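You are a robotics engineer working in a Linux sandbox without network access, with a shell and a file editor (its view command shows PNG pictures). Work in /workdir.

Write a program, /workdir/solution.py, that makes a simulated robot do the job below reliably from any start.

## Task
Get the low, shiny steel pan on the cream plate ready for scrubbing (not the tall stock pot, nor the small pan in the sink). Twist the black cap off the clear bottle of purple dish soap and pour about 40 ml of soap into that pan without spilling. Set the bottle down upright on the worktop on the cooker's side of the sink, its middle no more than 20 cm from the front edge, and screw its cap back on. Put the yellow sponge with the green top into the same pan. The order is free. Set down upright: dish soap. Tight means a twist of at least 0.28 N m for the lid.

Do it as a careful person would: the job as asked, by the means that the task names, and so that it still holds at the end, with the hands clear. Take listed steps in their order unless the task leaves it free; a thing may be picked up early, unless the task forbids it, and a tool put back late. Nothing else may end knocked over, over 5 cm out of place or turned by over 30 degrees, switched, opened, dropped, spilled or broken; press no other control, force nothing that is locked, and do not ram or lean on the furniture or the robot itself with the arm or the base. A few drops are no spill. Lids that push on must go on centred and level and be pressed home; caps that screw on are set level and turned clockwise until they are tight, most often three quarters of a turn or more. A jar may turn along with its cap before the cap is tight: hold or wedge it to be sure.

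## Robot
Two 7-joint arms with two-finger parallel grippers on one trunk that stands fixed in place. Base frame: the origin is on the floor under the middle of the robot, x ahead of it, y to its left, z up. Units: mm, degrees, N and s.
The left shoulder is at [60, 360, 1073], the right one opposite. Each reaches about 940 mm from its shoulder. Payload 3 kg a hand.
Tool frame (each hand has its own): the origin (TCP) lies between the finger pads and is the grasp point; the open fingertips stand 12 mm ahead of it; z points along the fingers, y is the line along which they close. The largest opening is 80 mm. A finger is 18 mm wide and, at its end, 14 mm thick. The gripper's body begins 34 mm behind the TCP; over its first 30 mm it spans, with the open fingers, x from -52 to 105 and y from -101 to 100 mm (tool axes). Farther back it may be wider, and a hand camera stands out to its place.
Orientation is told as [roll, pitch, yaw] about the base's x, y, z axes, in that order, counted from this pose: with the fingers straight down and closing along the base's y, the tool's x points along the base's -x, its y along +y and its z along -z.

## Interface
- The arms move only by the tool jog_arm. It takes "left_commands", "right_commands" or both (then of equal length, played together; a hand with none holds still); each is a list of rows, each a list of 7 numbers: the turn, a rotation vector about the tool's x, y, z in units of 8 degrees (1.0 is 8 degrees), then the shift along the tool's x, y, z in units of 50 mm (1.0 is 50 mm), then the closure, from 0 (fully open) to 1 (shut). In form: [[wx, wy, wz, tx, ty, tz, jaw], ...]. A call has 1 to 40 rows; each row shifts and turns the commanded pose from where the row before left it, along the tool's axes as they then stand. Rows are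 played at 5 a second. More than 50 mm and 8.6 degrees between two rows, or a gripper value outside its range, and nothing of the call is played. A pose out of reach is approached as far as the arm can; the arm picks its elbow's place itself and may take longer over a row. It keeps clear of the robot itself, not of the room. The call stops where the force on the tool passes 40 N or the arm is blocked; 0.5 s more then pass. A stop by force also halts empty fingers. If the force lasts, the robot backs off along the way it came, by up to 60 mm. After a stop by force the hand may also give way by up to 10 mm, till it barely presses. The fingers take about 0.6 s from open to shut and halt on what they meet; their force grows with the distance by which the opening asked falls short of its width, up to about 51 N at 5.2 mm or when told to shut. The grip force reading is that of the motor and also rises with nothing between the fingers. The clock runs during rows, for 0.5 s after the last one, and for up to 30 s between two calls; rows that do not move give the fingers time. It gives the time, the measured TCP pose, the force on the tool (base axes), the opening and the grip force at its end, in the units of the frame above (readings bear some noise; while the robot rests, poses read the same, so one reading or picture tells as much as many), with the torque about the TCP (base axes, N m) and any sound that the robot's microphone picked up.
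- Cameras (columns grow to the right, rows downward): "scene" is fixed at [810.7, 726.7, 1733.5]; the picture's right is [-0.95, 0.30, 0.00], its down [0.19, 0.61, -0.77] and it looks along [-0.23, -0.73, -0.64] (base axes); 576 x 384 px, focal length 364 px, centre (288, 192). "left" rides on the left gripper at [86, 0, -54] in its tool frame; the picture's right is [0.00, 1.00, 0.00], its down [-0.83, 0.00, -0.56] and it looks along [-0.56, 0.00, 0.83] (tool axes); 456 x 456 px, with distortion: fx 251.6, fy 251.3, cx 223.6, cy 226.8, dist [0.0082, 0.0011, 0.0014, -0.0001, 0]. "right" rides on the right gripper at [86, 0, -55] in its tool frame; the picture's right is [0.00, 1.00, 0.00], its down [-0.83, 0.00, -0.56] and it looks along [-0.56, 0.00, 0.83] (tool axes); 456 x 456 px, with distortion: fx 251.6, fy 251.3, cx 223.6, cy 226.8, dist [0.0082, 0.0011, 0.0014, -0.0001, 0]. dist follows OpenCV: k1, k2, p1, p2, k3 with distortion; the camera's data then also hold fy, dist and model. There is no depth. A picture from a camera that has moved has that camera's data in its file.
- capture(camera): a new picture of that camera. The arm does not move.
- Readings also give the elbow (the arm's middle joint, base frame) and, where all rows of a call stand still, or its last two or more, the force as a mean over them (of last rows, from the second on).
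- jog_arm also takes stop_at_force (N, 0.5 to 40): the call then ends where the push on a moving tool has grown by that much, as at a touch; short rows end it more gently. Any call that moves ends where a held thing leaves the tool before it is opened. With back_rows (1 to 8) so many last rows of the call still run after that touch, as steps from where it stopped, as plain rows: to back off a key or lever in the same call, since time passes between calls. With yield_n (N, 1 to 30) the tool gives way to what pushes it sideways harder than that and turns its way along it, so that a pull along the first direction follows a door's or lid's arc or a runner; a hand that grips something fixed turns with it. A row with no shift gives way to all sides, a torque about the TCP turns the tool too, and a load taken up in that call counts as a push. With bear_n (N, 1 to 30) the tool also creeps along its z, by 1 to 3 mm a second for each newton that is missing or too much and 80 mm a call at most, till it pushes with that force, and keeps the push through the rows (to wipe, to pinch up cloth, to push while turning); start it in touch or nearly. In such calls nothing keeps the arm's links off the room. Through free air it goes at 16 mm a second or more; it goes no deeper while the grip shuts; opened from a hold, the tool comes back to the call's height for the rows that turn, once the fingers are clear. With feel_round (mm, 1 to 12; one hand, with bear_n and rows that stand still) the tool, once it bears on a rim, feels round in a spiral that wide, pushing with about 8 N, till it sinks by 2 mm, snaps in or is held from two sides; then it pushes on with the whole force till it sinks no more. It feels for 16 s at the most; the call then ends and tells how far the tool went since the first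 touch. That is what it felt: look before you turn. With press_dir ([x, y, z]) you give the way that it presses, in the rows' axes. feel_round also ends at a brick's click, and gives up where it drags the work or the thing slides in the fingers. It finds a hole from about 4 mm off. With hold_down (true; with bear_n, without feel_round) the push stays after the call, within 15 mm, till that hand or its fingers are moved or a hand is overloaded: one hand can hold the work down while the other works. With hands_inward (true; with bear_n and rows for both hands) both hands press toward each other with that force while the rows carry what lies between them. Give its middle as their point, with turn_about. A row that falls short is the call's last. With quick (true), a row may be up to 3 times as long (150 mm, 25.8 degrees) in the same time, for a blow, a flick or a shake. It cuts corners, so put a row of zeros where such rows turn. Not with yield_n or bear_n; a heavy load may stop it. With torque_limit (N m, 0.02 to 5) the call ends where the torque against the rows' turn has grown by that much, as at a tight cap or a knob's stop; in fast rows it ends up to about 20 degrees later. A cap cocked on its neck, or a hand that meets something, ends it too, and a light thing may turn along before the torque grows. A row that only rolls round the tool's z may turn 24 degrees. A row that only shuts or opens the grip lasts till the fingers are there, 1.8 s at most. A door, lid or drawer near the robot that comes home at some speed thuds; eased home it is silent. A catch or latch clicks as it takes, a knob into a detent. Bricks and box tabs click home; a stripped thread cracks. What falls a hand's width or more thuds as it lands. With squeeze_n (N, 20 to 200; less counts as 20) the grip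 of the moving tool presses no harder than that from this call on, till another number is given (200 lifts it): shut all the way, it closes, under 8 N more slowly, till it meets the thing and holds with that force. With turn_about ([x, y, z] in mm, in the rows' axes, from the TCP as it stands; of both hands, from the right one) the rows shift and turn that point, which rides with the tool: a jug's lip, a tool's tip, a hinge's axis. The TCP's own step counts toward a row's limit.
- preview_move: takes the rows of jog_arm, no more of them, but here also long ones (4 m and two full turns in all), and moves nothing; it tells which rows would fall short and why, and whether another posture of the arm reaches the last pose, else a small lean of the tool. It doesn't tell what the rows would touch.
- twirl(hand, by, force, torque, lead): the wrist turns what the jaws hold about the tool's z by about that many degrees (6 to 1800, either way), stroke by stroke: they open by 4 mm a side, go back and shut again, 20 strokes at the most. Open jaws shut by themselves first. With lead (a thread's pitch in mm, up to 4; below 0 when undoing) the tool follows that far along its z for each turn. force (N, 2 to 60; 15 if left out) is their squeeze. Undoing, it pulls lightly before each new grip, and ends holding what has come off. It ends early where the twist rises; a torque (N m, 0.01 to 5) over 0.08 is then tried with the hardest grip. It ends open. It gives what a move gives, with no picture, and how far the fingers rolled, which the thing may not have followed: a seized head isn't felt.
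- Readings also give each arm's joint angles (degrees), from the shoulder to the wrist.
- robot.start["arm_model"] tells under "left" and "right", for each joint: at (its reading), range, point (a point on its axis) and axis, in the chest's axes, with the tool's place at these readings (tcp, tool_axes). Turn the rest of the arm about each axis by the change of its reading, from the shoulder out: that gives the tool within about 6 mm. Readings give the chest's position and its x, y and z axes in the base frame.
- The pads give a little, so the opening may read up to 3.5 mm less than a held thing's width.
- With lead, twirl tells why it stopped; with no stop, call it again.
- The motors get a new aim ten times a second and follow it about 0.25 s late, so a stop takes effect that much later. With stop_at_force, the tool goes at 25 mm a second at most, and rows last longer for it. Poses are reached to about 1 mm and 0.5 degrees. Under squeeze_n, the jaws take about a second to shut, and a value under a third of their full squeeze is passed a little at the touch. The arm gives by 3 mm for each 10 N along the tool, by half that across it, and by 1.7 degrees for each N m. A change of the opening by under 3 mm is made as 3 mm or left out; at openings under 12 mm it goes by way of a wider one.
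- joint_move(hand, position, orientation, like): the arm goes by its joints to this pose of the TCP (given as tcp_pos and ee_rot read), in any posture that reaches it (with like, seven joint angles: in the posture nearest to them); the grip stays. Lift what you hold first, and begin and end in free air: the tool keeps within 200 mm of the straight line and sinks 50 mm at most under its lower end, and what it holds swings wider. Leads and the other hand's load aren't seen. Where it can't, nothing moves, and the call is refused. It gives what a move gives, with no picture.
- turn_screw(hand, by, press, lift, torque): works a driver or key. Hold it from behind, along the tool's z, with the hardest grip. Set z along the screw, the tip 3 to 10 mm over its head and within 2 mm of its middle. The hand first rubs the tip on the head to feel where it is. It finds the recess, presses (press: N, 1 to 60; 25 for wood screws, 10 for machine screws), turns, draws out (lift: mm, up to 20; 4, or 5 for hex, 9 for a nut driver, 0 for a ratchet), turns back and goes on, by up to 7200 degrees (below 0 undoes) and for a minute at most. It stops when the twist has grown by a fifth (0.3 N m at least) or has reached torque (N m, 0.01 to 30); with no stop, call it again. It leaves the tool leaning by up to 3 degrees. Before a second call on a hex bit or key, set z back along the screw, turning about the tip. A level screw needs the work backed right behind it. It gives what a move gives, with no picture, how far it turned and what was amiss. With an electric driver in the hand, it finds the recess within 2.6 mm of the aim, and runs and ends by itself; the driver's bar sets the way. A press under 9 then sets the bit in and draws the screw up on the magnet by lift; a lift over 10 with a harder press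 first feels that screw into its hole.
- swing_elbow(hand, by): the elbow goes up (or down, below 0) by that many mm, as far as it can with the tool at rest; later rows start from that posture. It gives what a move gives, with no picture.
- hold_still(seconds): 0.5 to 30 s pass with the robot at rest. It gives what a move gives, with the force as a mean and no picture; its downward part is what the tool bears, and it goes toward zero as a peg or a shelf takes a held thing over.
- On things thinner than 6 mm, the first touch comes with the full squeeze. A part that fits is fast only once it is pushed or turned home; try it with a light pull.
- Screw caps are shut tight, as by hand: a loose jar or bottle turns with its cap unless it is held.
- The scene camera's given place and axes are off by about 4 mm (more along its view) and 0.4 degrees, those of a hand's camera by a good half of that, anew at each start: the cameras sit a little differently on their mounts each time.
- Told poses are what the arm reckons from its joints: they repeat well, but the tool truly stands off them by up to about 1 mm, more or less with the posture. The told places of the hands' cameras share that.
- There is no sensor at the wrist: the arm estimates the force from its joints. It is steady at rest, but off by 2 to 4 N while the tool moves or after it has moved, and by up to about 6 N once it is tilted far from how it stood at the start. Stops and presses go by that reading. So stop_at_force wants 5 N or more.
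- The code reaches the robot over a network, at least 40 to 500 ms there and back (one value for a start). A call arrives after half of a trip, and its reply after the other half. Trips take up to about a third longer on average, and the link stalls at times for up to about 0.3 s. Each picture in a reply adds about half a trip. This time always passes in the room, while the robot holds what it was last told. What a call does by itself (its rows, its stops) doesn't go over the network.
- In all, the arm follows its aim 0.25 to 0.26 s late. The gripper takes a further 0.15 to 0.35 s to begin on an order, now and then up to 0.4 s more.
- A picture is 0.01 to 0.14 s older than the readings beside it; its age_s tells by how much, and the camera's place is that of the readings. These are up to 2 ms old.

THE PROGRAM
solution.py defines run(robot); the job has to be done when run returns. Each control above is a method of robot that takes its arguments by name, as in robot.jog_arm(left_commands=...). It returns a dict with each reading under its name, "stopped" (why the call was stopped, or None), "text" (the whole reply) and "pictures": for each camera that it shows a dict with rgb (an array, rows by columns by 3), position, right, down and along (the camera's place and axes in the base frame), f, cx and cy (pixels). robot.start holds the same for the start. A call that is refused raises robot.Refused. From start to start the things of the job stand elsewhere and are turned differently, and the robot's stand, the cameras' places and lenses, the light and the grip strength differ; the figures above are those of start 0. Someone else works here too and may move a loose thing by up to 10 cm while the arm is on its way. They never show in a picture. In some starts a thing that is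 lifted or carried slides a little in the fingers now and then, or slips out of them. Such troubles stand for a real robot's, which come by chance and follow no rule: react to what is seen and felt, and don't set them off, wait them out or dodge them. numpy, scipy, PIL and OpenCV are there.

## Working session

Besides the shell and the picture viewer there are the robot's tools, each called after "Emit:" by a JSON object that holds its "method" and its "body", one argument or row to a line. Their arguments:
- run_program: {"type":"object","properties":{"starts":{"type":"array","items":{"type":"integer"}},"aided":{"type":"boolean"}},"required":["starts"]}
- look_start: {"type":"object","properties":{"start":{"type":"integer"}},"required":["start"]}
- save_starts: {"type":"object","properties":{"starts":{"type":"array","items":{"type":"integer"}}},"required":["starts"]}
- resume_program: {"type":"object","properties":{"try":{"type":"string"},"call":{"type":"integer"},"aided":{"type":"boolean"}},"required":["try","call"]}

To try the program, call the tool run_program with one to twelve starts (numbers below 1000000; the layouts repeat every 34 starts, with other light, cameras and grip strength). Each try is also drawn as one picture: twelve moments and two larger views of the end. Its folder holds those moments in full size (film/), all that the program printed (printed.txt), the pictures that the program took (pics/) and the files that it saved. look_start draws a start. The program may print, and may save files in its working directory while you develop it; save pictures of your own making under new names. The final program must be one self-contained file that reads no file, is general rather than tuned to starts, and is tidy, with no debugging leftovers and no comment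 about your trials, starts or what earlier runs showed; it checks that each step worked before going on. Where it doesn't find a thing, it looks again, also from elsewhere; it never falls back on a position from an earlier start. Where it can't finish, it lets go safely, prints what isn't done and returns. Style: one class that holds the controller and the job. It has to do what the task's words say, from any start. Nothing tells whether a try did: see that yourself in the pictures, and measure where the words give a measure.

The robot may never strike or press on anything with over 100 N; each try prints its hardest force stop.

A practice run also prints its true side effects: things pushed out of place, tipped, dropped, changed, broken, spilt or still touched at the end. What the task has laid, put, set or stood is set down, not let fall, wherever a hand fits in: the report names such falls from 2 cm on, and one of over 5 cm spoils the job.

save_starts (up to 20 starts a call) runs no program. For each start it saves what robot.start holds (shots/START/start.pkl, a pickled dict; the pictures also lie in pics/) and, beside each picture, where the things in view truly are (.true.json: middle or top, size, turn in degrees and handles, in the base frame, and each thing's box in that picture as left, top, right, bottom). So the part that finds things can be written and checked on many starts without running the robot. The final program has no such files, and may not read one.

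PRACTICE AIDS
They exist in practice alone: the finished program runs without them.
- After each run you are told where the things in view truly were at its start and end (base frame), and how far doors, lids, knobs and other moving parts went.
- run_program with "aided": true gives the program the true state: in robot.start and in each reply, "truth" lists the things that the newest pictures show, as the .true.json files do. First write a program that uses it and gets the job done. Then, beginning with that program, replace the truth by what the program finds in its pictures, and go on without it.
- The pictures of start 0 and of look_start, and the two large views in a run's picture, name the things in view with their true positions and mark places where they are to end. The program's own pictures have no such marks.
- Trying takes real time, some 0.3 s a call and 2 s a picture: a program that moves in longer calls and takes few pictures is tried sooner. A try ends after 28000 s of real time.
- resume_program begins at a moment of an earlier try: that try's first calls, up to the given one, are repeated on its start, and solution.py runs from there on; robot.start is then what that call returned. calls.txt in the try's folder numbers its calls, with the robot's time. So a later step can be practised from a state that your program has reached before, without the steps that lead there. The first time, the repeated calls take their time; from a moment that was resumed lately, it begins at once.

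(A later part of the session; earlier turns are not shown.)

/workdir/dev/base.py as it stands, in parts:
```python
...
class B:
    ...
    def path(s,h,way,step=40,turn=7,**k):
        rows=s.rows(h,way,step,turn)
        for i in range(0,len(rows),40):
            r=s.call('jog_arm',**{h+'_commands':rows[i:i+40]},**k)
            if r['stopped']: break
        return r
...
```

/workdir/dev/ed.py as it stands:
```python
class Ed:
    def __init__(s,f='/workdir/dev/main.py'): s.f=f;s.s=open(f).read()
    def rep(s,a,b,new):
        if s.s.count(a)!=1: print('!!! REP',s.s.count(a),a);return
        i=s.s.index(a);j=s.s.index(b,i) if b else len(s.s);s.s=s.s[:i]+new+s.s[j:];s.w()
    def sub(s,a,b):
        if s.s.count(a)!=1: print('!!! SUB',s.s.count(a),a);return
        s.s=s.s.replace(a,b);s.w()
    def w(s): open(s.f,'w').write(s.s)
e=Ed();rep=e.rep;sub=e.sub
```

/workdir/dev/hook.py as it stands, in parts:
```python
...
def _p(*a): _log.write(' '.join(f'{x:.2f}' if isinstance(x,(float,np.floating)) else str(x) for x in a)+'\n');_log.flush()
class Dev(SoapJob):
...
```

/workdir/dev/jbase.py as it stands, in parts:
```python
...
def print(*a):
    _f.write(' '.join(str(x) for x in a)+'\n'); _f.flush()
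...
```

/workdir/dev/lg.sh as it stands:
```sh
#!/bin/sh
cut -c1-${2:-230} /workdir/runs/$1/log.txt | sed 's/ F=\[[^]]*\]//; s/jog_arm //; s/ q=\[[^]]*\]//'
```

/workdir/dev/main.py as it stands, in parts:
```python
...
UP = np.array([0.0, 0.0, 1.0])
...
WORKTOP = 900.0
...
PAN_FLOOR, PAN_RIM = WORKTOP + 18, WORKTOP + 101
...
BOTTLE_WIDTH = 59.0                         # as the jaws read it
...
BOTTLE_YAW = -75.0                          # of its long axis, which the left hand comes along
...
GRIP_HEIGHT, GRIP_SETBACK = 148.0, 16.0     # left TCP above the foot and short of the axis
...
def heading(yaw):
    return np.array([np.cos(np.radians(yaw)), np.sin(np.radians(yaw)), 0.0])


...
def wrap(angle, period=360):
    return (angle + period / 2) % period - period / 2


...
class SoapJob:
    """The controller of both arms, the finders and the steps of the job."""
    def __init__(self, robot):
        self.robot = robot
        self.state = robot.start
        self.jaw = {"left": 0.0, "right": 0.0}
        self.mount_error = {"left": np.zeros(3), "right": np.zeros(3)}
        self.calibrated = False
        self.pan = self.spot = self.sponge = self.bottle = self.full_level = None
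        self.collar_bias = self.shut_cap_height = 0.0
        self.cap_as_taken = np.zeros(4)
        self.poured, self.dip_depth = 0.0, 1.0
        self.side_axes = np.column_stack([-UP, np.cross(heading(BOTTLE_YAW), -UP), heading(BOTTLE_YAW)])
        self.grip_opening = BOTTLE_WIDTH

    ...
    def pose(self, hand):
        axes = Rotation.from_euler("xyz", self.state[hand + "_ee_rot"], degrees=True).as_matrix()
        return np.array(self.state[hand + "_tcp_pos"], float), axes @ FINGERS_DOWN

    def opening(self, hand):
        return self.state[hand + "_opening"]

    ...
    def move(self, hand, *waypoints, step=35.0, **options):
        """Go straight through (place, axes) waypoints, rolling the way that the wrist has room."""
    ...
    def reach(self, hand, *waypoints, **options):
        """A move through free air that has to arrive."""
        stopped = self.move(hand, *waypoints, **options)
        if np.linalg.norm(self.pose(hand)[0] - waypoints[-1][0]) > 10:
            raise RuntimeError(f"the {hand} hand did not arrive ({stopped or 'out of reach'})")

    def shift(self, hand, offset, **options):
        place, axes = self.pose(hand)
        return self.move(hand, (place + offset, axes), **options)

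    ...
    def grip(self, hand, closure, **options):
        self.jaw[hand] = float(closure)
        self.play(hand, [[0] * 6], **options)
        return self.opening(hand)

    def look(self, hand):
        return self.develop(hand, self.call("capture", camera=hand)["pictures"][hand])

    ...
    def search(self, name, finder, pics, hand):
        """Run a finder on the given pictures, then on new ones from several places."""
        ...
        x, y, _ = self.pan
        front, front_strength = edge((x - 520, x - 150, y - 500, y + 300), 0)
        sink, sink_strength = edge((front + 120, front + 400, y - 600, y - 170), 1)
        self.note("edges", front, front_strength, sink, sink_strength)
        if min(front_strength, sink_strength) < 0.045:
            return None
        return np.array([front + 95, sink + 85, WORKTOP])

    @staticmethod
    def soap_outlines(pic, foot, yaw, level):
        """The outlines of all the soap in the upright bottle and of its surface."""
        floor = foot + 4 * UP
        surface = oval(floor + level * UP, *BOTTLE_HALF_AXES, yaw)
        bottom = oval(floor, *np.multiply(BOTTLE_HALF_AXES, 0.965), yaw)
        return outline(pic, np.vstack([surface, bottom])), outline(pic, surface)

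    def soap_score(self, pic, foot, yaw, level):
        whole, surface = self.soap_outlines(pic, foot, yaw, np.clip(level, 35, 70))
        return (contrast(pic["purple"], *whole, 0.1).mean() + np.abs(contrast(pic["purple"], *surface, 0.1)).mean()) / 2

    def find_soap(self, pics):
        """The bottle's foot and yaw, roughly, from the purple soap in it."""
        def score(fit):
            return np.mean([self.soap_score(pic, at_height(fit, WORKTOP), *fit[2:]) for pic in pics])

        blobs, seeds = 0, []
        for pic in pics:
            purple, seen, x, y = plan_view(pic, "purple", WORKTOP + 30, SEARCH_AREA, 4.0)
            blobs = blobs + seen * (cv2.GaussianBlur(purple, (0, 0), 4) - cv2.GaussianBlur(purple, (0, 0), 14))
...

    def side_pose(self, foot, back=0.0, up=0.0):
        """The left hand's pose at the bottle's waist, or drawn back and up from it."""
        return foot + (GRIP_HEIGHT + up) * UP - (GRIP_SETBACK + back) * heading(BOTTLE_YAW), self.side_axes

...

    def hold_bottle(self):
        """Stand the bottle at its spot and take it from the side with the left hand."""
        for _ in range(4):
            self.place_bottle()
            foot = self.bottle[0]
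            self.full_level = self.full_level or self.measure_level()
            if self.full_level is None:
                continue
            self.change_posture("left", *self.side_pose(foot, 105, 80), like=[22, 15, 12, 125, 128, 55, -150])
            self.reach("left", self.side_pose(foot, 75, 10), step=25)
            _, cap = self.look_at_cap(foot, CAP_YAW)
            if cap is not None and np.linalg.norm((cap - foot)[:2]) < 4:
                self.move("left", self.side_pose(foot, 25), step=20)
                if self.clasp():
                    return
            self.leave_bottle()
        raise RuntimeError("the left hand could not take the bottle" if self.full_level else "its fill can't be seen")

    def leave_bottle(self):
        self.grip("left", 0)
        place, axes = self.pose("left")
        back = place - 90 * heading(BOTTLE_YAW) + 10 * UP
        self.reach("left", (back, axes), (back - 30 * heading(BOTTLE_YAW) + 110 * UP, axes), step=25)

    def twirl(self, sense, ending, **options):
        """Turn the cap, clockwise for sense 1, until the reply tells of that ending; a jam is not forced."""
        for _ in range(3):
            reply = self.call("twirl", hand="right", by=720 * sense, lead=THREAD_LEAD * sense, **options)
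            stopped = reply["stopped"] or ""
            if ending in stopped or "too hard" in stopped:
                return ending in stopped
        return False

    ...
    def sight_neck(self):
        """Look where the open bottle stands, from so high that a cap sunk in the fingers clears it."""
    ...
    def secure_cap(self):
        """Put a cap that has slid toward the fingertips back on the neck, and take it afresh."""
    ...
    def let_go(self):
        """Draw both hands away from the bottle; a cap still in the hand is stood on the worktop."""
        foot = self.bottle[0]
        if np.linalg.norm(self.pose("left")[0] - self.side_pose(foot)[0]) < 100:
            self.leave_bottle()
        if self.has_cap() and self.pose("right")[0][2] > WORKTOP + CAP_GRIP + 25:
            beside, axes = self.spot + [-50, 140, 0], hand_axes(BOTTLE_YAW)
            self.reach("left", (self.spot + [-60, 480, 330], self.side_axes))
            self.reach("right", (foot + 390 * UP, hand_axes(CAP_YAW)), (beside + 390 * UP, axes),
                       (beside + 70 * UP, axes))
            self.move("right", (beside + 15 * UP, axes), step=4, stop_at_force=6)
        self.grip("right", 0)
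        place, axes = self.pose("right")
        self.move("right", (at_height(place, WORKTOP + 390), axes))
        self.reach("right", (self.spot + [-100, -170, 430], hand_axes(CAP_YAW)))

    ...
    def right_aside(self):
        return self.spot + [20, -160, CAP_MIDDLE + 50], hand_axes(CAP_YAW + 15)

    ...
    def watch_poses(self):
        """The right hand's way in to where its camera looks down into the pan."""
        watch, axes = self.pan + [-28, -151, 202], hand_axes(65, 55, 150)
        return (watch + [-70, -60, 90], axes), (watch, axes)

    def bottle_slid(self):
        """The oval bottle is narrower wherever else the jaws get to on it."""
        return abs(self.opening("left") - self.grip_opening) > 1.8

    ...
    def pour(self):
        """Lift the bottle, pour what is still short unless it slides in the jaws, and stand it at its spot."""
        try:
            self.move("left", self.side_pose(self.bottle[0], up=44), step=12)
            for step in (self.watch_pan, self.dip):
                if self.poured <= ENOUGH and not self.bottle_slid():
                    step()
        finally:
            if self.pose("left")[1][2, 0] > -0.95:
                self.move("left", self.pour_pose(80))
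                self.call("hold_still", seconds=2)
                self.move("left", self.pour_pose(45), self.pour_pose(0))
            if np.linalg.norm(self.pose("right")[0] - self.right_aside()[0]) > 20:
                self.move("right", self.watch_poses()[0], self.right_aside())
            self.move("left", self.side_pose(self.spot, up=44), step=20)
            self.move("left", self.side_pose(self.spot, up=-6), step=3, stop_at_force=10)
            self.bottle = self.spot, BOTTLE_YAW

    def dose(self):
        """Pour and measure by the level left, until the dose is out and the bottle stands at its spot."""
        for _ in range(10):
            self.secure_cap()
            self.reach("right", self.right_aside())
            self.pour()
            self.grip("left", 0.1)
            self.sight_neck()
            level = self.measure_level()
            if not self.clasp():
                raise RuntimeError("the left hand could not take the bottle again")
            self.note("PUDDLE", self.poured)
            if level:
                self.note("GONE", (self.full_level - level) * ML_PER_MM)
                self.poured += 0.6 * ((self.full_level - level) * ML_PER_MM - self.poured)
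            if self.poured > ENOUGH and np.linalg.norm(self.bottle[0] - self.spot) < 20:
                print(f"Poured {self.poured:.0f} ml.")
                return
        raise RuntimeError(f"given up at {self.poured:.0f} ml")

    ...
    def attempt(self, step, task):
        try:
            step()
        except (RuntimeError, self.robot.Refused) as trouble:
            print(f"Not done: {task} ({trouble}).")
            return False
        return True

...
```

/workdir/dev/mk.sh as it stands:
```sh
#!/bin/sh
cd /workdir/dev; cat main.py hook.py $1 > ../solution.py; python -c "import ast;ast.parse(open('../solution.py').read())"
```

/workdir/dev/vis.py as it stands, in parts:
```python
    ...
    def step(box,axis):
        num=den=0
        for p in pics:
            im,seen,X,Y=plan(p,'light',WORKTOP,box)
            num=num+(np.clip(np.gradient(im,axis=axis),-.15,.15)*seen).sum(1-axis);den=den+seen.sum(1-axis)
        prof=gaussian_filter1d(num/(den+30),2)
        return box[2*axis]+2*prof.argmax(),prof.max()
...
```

View /workdir/dev/look_a.png

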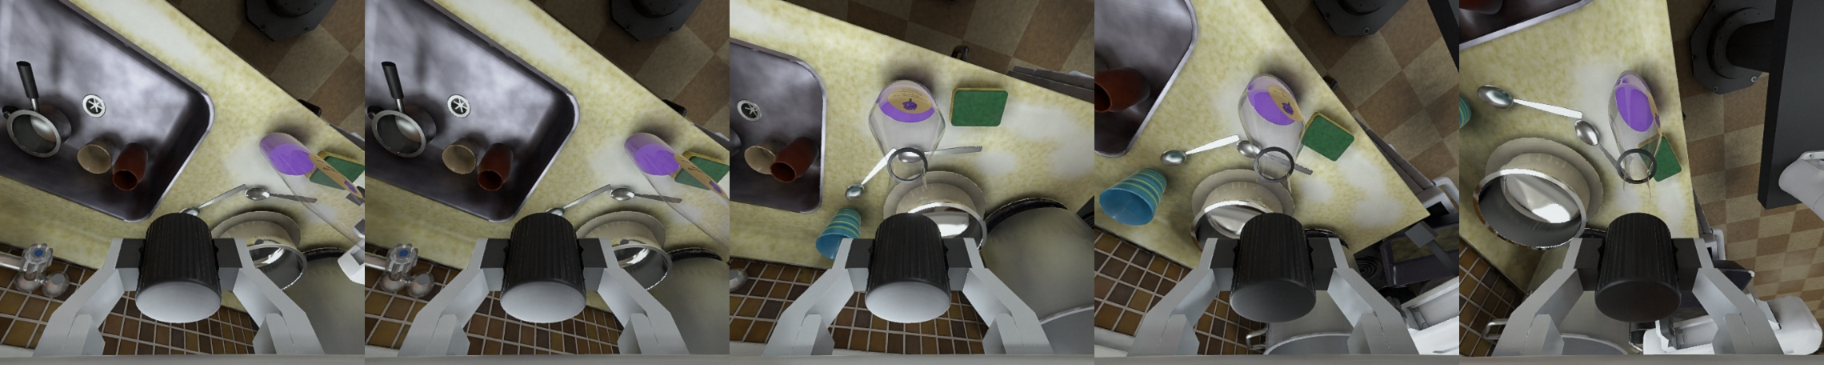

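```bash
cd /workdir && python - <<'E'
import sys; sys.path.insert(0,'dev')
from ed import *
sub('''        self.side_axes = np.column_stack([-UP, np.cross(heading(BOTTLE_YAW), -UP), heading(BOTTLE_YAW)])
''','')
rep("    def side_pose(self, foot","    def hold_bottle",'''    @staticmethod
    def side_pose(foot, back=0.0, up=0.0, yaw=BOTTLE_YAW):
        """The left hand's pose at the bottle's waist, or drawn back and up from it."""
        axes = np.column_stack([-UP, heading(yaw + 90), heading(yaw)])
        return foot + (GRIP_HEIGHT + up) * UP - (GRIP_SETBACK + back) * heading(yaw), axes

    def clasp(self, yaw=BOTTLE_YAW):
        """Slide the open left hand round the bottle and shut it; tells whether it has it."""
        blocked = self.move("left", self.side_pose(self.bottle[0], yaw=yaw), step=8, stop_at_force=8)
        self.grip_opening = self.opening("left") if blocked else self.grip("left", 1)
        return abs(self.grip_opening - BOTTLE_WIDTH) < 2.5

''')
rep("    def leave_bottle(self):","    def twirl(",'''    def retake_bottle(self):
        """Find the open bottle where it has come to stand, and take it again along its long axis."""
        for _ in range(3):
            self.grip("left", 0)
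            self.shift("left", -70 * self.pose("left")[1][:, 2], step=20)
            self.reach("right", self.right_aside())
            self.bottle = self.search("bottle", self.find_soap, [self.look("right")], "right")
            yaw = BOTTLE_YAW + np.clip(wrap(self.bottle[1] - BOTTLE_YAW, 180), -25, 40)
            self.sight_neck()
            self.reach("left", self.side_pose(self.bottle[0], 75, 10, yaw), step=20)
            if self.clasp(yaw):
                return
        raise RuntimeError("the left hand could not take the bottle again")

    def leave_bottle(self):
        self.grip("left", 0)
        place, axes = self.pose("left")
        back = place - 90 * axes[:, 2] + 10 * UP
        self.reach("left", (back, axes), (back - 30 * axes[:, 2] + 110 * UP, axes), step=25)

''')
sub('(self.spot + [-60, 480, 330], self.side_axes)','(self.spot + [-60, 480, 330], self.pose("left")[1])')
sub('''    def bottle_slid(self):
''','''    def has_bottle(self):
        return self.opening("left") > 0.75 * BOTTLE_WIDTH

    def bottle_slid(self):
''')
sub('''step=20)
            self.reach("right", self.right_aside(), *self.watch_poses())
''','''step=20)
            if self.bottle_slid():
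                return
            self.reach("right", self.right_aside(), *self.watch_poses())
''')
sub('''                    step()
        finally:
''','''                    step()
        except RuntimeError:
            if self.has_bottle():
                raise
        finally:
''')
sub('''            self.move("left", self.side_pose(self.spot, up=44), step=20)
            self.move("left", self.side_pose(self.spot, up=-6), step=3, stop_at_force=10)
''','''            if self.has_bottle():
                self.move("left", self.side_pose(self.spot, up=44), step=20)
            if self.has_bottle():
                self.move("left", self.side_pose(self.spot, up=-6), step=3, stop_at_force=10)
''')
sub('''        for _ in range(10):
            self.secure_cap()
''','''        for _ in range(14):
            self.secure_cap()
''')
sub('''            self.pour()
''','''            self.pour()
            if not self.has_bottle():
                self.retake_bottle()
                continue
''')
sub('''            if not self.clasp():
                raise RuntimeError("the left hand could not take the bottle again")
''','''            if not self.clasp():
                self.retake_bottle()
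''')
E
python - <<'E'
import sys; sys.path.insert(0,'/workdir/dev')
import numpy as np, main, main_v3
class R: start={}
print(np.abs(main.SoapJob.side_pose(np.zeros(3))[1]-main_v3.SoapJob(R()).side_axes).max())
E
grep -n side_axes dev/main.py; sh dev/lg.sh 049_start72457 | head -0; python - <<'E'
import json,glob
print(open('/workdir/runs/053_start193304/printed.txt').read()[:80])
E
cat > dev/x8.py <<'E'
def run(robot):
    s=Dev(robot)
    s.jaw={'left':1.,'right':1.}
    s.pan=np.array([795,87,PAN_FLOOR]);s.spot=np.array([538,-137,WORKTOP]);s.sponge=(np.array([512,72,932.]),90);s.bottle=(s.spot,BOTTLE_YAW)
    s.calibrated=True;s.full_level=50;s.shut_cap_height=1189.5;s.grip_opening=59.2;s.collar_bias=np.array([-2.7,-.4,0])
    try:
        s.retake_bottle()
        s.attempt(s.dose,'dose');s.attempt(s.screw_on,'screw');s.attempt(s.let_go,'let go')
    except Exception as e:
        _p(_tb.format_exc());print('FAILED',repr(e)[:300])
E
sh dev/mk.sh x8.py
```

```text
0.0
Not done: pouring the soap (the left hand did not arrive (stopped in row 7 (left
```

Emit:
{"method": "resume_program", "body": {
  "try": "053_start193304",
  "call": 41,
  "aided": true
}}

```text
start 193304: the program ran to its end; ended at 767 s after 307 calls; force stops 0; side effects: none; picture: runs/055_start193304/film.png
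truly, at the start (base frame, mm): dish soap bottle middle [561.0, -146.0, 1051.0], turned -140.0 degrees; steel pan middle [795.0, 87.0, 956.0], turned -90.0 degrees; sink bench top [560.0, 130.0, 900.0], turned -90.0 degrees; sponge middle [512.0, 72.0, 916.0]; lid middle [561.0, -146.0, 1189.0], turned -140.0 degrees
truly, at the end (base frame, mm): dish soap bottle middle [539.0, -136.0, 1051.0], turned -75.0 degrees; steel pan middle [795.0, 87.0, 956.0], turned -90.0 degrees; sink bench top [560.0, 130.0, 900.0], turned -90.0 degrees; sponge middle [511.0, 76.0, 916.0]; lid middle [539.0, -136.0, 1189.0], turned -165.0 degrees; spoon middle [625.0, 40.0, 904.0], turned -70.0 degrees; spoon middle [728.0, -100.0, 904.0], turned -28.0 degrees; dinner plate middle [793.0, 84.0, 912.0], turned -90.0 degrees
truly, parts that move: tap spout turns from -70 (shut) to 70 (open) degrees: 22 at the start, 22 to 22 on the way, 22 at the end; cold tap turns from 0 (shut) to 90 (open) degrees: 0 at the start, 0 to 0 on the way, 0 at the end
Poured 40 ml.
```

```bash
cd /workdir && ls dev | head -100 && sh dev/lg.sh 055_start193304 220 | head -150
```

```text
base.py
c.png
common.py
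crop.py
e1.py
e2.py
e3.py
e4.py
e5.py
e6.py
e7.py
ed.py
final.py
final_v1.py
final_v2.py
final_v3.py
hook.py
jbase.py
kin.py
lg.sh
look_a.png
m1.png
m2.png
main.py
main_c4.py
main_v1.py
main_v2.py
main_v2b.py
main_v3.py
mk.sh
mont.py
op.sh
pv.py
r.py
sheet.png
sheet_a.png
sheet_b.png
sm.sh
t1.py
t10.py
t11.py
t12.py
t13.py
t14.py
t15.py
t16.py
t17.py
t18.py
t19.py
t2.py
t20.py
t21.py
t22.py
t23.py
t24.py
t25.py
t26.py
t27.py
t28.py
t29.py
t3.py
t30.py
t31.py
t4.py
t5.py
t6.py
t7.py
t8.py
t9.py
tab.py
tile.py
v.py
verify.py
vis.py
x1.py
x2.py
x3.py
x4.py
x5.py
x6.py
x7.py
x8.py
[1] retake_bottle l t=107.8 p=[534.3, 13.9, 1097.4] r=[18.5, -90.0, -93.4] o=79.4  
[2] retake_bottle l t=109.3 p=[516.0, 81.5, 1097.4] r=[0.7, -90.0, -75.5] o=79.4  
[3] retake_bottle r t=110.2 p=[557.3, -296.8, 1238.6] r=[0.3, 0.0, 30.2] o=33.1  
[4] retake_bottle capture right #1
          truth dish soap bottle [535.0, -18.0, 1051.0] -78.00 0
          truth steel pan [795.0, 87.0, 956.0] -90.00 2
          truth sponge [511.0, 76.0, 916.0] None None
          truth lid [557.0, -297.0, 1237.0] 121.00 1
       soap [536.75 -18.65  92.91  46.43] 0.76
[5] sight_neck r t=113.2 p=[538.4, -18.6, 1260.0] r=[-0.2, -0.1, 15.1] o=33.1  
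[6] sight_neck capture right #2
          truth lid [538.0, -19.0, 1258.0] 106.00 1
       collar [532.06 -18.89] 0.50
[7] retake_bottle l t=115.1 p=[530.1, 72.3, 1057.7] r=[48.8, -89.8, -136.2] o=79.4  
[8] clasp l t=118.7 p=[534.2, -3.0, 1047.4] r=[-58.2, -90.0, -28.7] o=79.4  
[9] clasp l t=120.5 p=[534.4, -2.9, 1047.6] r=[-72.8, -90.0, -14.1] o=60.0  
[10] sight_neck r t=121.3 p=[534.8, -18.4, 1261.2] r=[-0.1, -0.2, 15.0] o=33.1  
[11] sight_neck capture right #3
          truth dish soap bottle [535.0, -18.0, 1052.0] -78.00 0
          truth lid [535.0, -19.0, 1260.0] 106.00 1
       collar [531.76 -19.05] 0.55
       held cap [ 2.71  0.27 -1.29  1.22] 0.70 0.56
[12] dose r t=125.2 p=[556.8, -297.0, 1240.1] r=[-0.3, 0.1, 29.7] o=33.1  
[13] pour l t=126.7 p=[530.2, -3.2, 1091.8] r=[-29.3, -90.0, -45.8] o=60.0  
[14] watch_pan l t=128.0 p=[540.6, 39.7, 1098.9] r=[-41.3, -90.0, -33.9] o=60.0  
[15] watch_pan r t=133.8 p=[766.3, -63.8, 1120.5] r=[35.5, 45.3, -69.5] o=33.1  
[16] watch_pan capture right #4
          truth dish soap bottle [544.0, 25.0, 1103.0] -66.00 0
          truth lid [767.0, -63.0, 1119.0] -6.00 55
       pan 795.00 91.00 0.39
[17] dip l t=138.0 p=[636.9, 70.3, 1074.6] r=[-89.8, -5.7, 15.5] o=57.4  
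[18] dip capture right #5
          truth dish soap bottle [642.0, 49.0, 1074.0] -77.00 84
          truth lid [766.0, -63.0, 1119.0] -6.00 55
       dip 1.00 0.00 0.00
[19] pour l t=139.1 p=[637.4, 69.1, 1077.4] r=[-90.0, -9.4, 14.6] o=57.4  
[21] pour l t=144.8 p=[637.6, 69.7, 1097.9] r=[-80.7, -89.7, 5.9] o=56.6  
[22] pour r t=149.7 p=[557.8, -297.4, 1238.5] r=[0.0, 0.2, 30.0] o=33.1  
[23] pour l t=153.3 p=[533.1, -121.4, 1091.5] r=[44.3, -89.7, -119.5] o=54.7  
[24] pour l t=157.0 p=[534.3, -120.0, 1056.6] r=[-85.6, -90.0, 10.4] o=54.7 !! stopped in row 15 (left hand): the force on the tool changed by as much as 
          truth dish soap bottle [542.0, -149.0, 1055.0] -75.00 6
          truth lid [558.0, -297.0, 1238.0] 121.00 0
[25] dose l t=158.2 p=[533.6, -121.3, 1056.7] r=[96.9, -90.0, -172.1] o=71.8  
[26] sight_neck r t=160.1 p=[537.7, -136.9, 1260.3] r=[-0.1, 0.1, 15.3] o=33.1  
[27] sight_neck capture right #6
          truth dish soap bottle [537.0, -136.0, 1052.0] -75.00 1
          truth lid [538.0, -137.0, 1259.0] 106.00 0
       collar [ 535.27 -138.03] 0.70
[28] measure_level r t=165.1 p=[512.1, -287.2, 1018.4] r=[0.3, -45.0, 74.4] o=33.1  
[29] measure_level capture right #7
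          truth dish soap bottle [537.0, -136.0, 1052.0] -75.00 0
          truth lid [512.0, -287.0, 1017.0] 165.00 45
       level [ 0.06 -0.56 47.14] 0.56
[30] measure_level r t=169.5 p=[557.6, -296.9, 1238.0] r=[-0.2, -0.3, 30.0] o=33.1  
[31] clasp l t=170.6 p=[534.1, -122.6, 1048.4] r=[101.9, -90.0, -176.6] o=71.8  
[32] clasp l t=172.3 p=[534.0, -122.2, 1048.3] r=[138.4, -90.0, 146.9] o=59.3  
       PUDDLE 0.00
       GONE 12.97
[33] sight_neck r t=174.0 p=[537.4, -137.0, 1261.5] r=[0.3, 0.1, 15.2] o=33.1  
[34] sight_neck capture right #8
          truth dish soap bottle [538.0, -137.0, 1052.0] -75.00 1
          truth lid [538.0, -137.0, 1260.0] 106.00 1
       collar [ 535.36 -139.23] 0.74
       held cap [ 2.43  0.47 -1.52  1.06] 0.70 0.56
[35] dose r t=177.2 p=[558.3, -297.4, 1239.8] r=[0.0, -0.2, 29.6] o=33.1  
[36] pour l t=178.6 p=[533.9, -124.1, 1091.3] r=[21.1, -89.9, -96.3] o=59.3  
[37] watch_pan l t=181.1 p=[539.9, 44.3, 1098.1] r=[18.2, -90.0, -93.4] o=59.3  
[38] watch_pan r t=186.1 p=[767.0, -60.0, 1119.6] r=[35.3, 45.2, -70.2] o=33.1  
[39] watch_pan capture right #9
          truth dish soap bottle [544.0, 29.0, 1101.0] -76.00 1
          truth lid [768.0, -59.0, 1117.0] -6.00 54
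       pan 793.00 89.00 0.39
[40] dip l t=190.2 p=[635.4, 68.0, 1074.8] r=[-90.0, -6.0, 15.5] o=59.3  
[41] dip capture right #10
          truth dish soap bottle [643.0, 54.0, 1075.0] -75.00 84
          truth lid [768.0, -59.0, 1118.0] -6.00 54
       dip 1.00 7.78 0.00
       pan 795.00 89.00 0.38
[42] dip l t=192.1 p=[635.1, 67.8, 1074.5] r=[-89.9, -5.2, 15.5] o=59.3  
[44] dip capture right #11
       dip 1.30 13.03 0.00
       pan 795.00 89.00 0.37
[45] dip l t=196.2 p=[635.3, 67.9, 1074.9] r=[-89.9, -5.6, 15.5] o=59.3  
[47] dip capture right #12
       dip 1.60 18.28 0.00
       pan 795.00 89.00 0.37
[48] dip l t=200.2 p=[635.8, 68.1, 1074.5] r=[-89.9, -5.4, 15.5] o=57.4  
[50] dip capture right #13
          truth dish soap bottle [645.0, 48.0, 1075.0] -76.00 84
       dip 1.90 23.53 0.00
[51] pour l t=203.4 p=[636.3, 67.1, 1078.0] r=[-90.3, -9.9, 14.7] o=57.0  
[53] pour l t=209.2 p=[638.1, 67.3, 1097.6] r=[-99.5, -89.6, 24.9] o=57.0  
[54] pour r t=214.1 p=[558.3, -297.8, 1238.2] r=[-0.2, 0.0, 30.2] o=33.1  
[55] pour l t=217.1 p=[532.9, -122.4, 1090.9] r=[90.7, -89.7, -166.2] o=57.0  
[56] pour l t=221.3 p=[535.4, -121.3, 1048.3] r=[174.2, -89.5, 110.8] o=57.0 !! stopped in row 17 (left hand): the force on the tool changed by as much as 
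          truth dish soap bottle [541.0, -143.0, 1052.0] -74.00 1
          truth lid [558.0, -298.0, 1236.0] 121.00 1
[57] dose l t=222.6 p=[535.3, -121.3, 1048.5] r=[-117.0, -90.0, 42.0] o=72.2  
[58] sight_neck r t=224.3 p=[537.7, -136.4, 1261.2] r=[0.0, 0.0, 15.4] o=33.1  
[59] sight_neck capture right #14
          truth dish soap bottle [540.0, -140.0, 1051.0] -74.00 0
          truth lid [538.0, -137.0, 1259.0] 106.00 1
       collar [ 537.37 -140.39] 0.74
[60] measure_level r t=229.2 p=[514.3, -290.7, 1018.1] r=[-0.1, -44.9, 74.5] o=33.1  
[61] measure_level capture right #15
          truth lid [515.0, -290.0, 1017.0] 165.00 45
       level [-1.39 -1.7  47.59] 0.57
[62] measure_level r t=233.0 p=[557.8, -297.4, 1238.3] r=[0.1, 0.1, 30.1] o=33.1  
[63] clasp l t=233.9 p=[535.5, -124.4, 1047.5] r=[-117.0, -90.0, 42.5] o=72.2  
[64] clasp l t=235.6 p=[535.8, -124.3, 1047.6] r=[-109.1, -89.9, 34.6] o=59.3  
       PUDDLE 23.53
       GONE 10.89
[65] sight_neck r t=237.3 p=[540.6, -140.3, 1261.8] r=[0.0, -0.1, 15.0] o=33.1  
[66] sight_neck capture right #16
          truth dish soap bottle [540.0, -140.0, 1052.0] -74.00 0
          truth lid [541.0, -140.0, 1260.0] 106.00 1
       collar [ 536.66 -140.65] 0.72
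       held cap [ 2.2   0.5  -0.89  1.06] 0.70 0.61
[67] dose r t=240.5 p=[557.7, -297.0, 1237.9] r=[0.0, 0.2, 29.9] o=33.1  
[68] pour l t=241.9 p=[535.3, -125.1, 1092.0] r=[106.8, -89.6, 178.1] o=59.3  
[69] watch_pan l t=244.4 p=[540.4, 41.5, 1099.1] r=[-151.9, -89.8, 76.9] o=59.3  
[70] watch_pan r t=249.4 p=[766.0, -62.0, 1121.1] r=[35.9, 45.5, -69.5] o=33.1  
[71] watch_pan capture right #17
          truth dish soap bottle [545.0, 26.0, 1103.0] -74.00 0
          truth lid [767.0, -61.0, 1119.0] -6.00 55
       pan 793.00 89.00 0.39
[72] dip l t=253.5 p=[635.8, 67.8, 1074.7] r=[-89.9, -6.0, 14.7] o=59.3  
[73] dip capture right #18
          truth dish soap bottle [643.0, 53.0, 1075.0] -75.00 84
       dip 1.90 15.95 0.00
       pan 795.00 89.00 0.38
[74] dip l t=255.4 p=[635.5, 67.4, 1074.9] r=[-89.8, -5.4, 14.9] o=59.3  
[76] dip capture right #19
       dip 2.20 21.20 0.00
       pan 795.00 89.00 0.38
[77] dip l t=259.5 p=[635.9, 67.5, 1074.4] r=[-89.7, -5.4, 14.9] o=59.3  
[79] dip capture right #20
          truth dish soap bottle [644.0, 53.0, 1075.0] -75.00 84
       dip 2.50 26.45 1.35
       pan 795.00 89.00 0.38
[80] dip l t=263.5 p=[635.6, 67.4, 1074.8] r=[-89.6, -5.3, 14.8] o=59.3  
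[82] dip capture right #21
          truth dish soap bottle [643.0, 53.0, 1075.0] -75.00 84
       dip 2.80 31.70 1.89
       pan 795.00 89.00 0.38
[83] dip l t=267.6 p=[635.5, 66.9, 1074.8] r=[-90.0, -5.6, 14.9] o=59.3  
[85] dip capture right #22
       dip 3.10 36.95 2.38
       pan 795.00 89.00 0.38
[86] dip l t=271.7 p=[635.2, 66.9, 1074.9] r=[-89.9, -5.6, 15.0] o=59.3  
```

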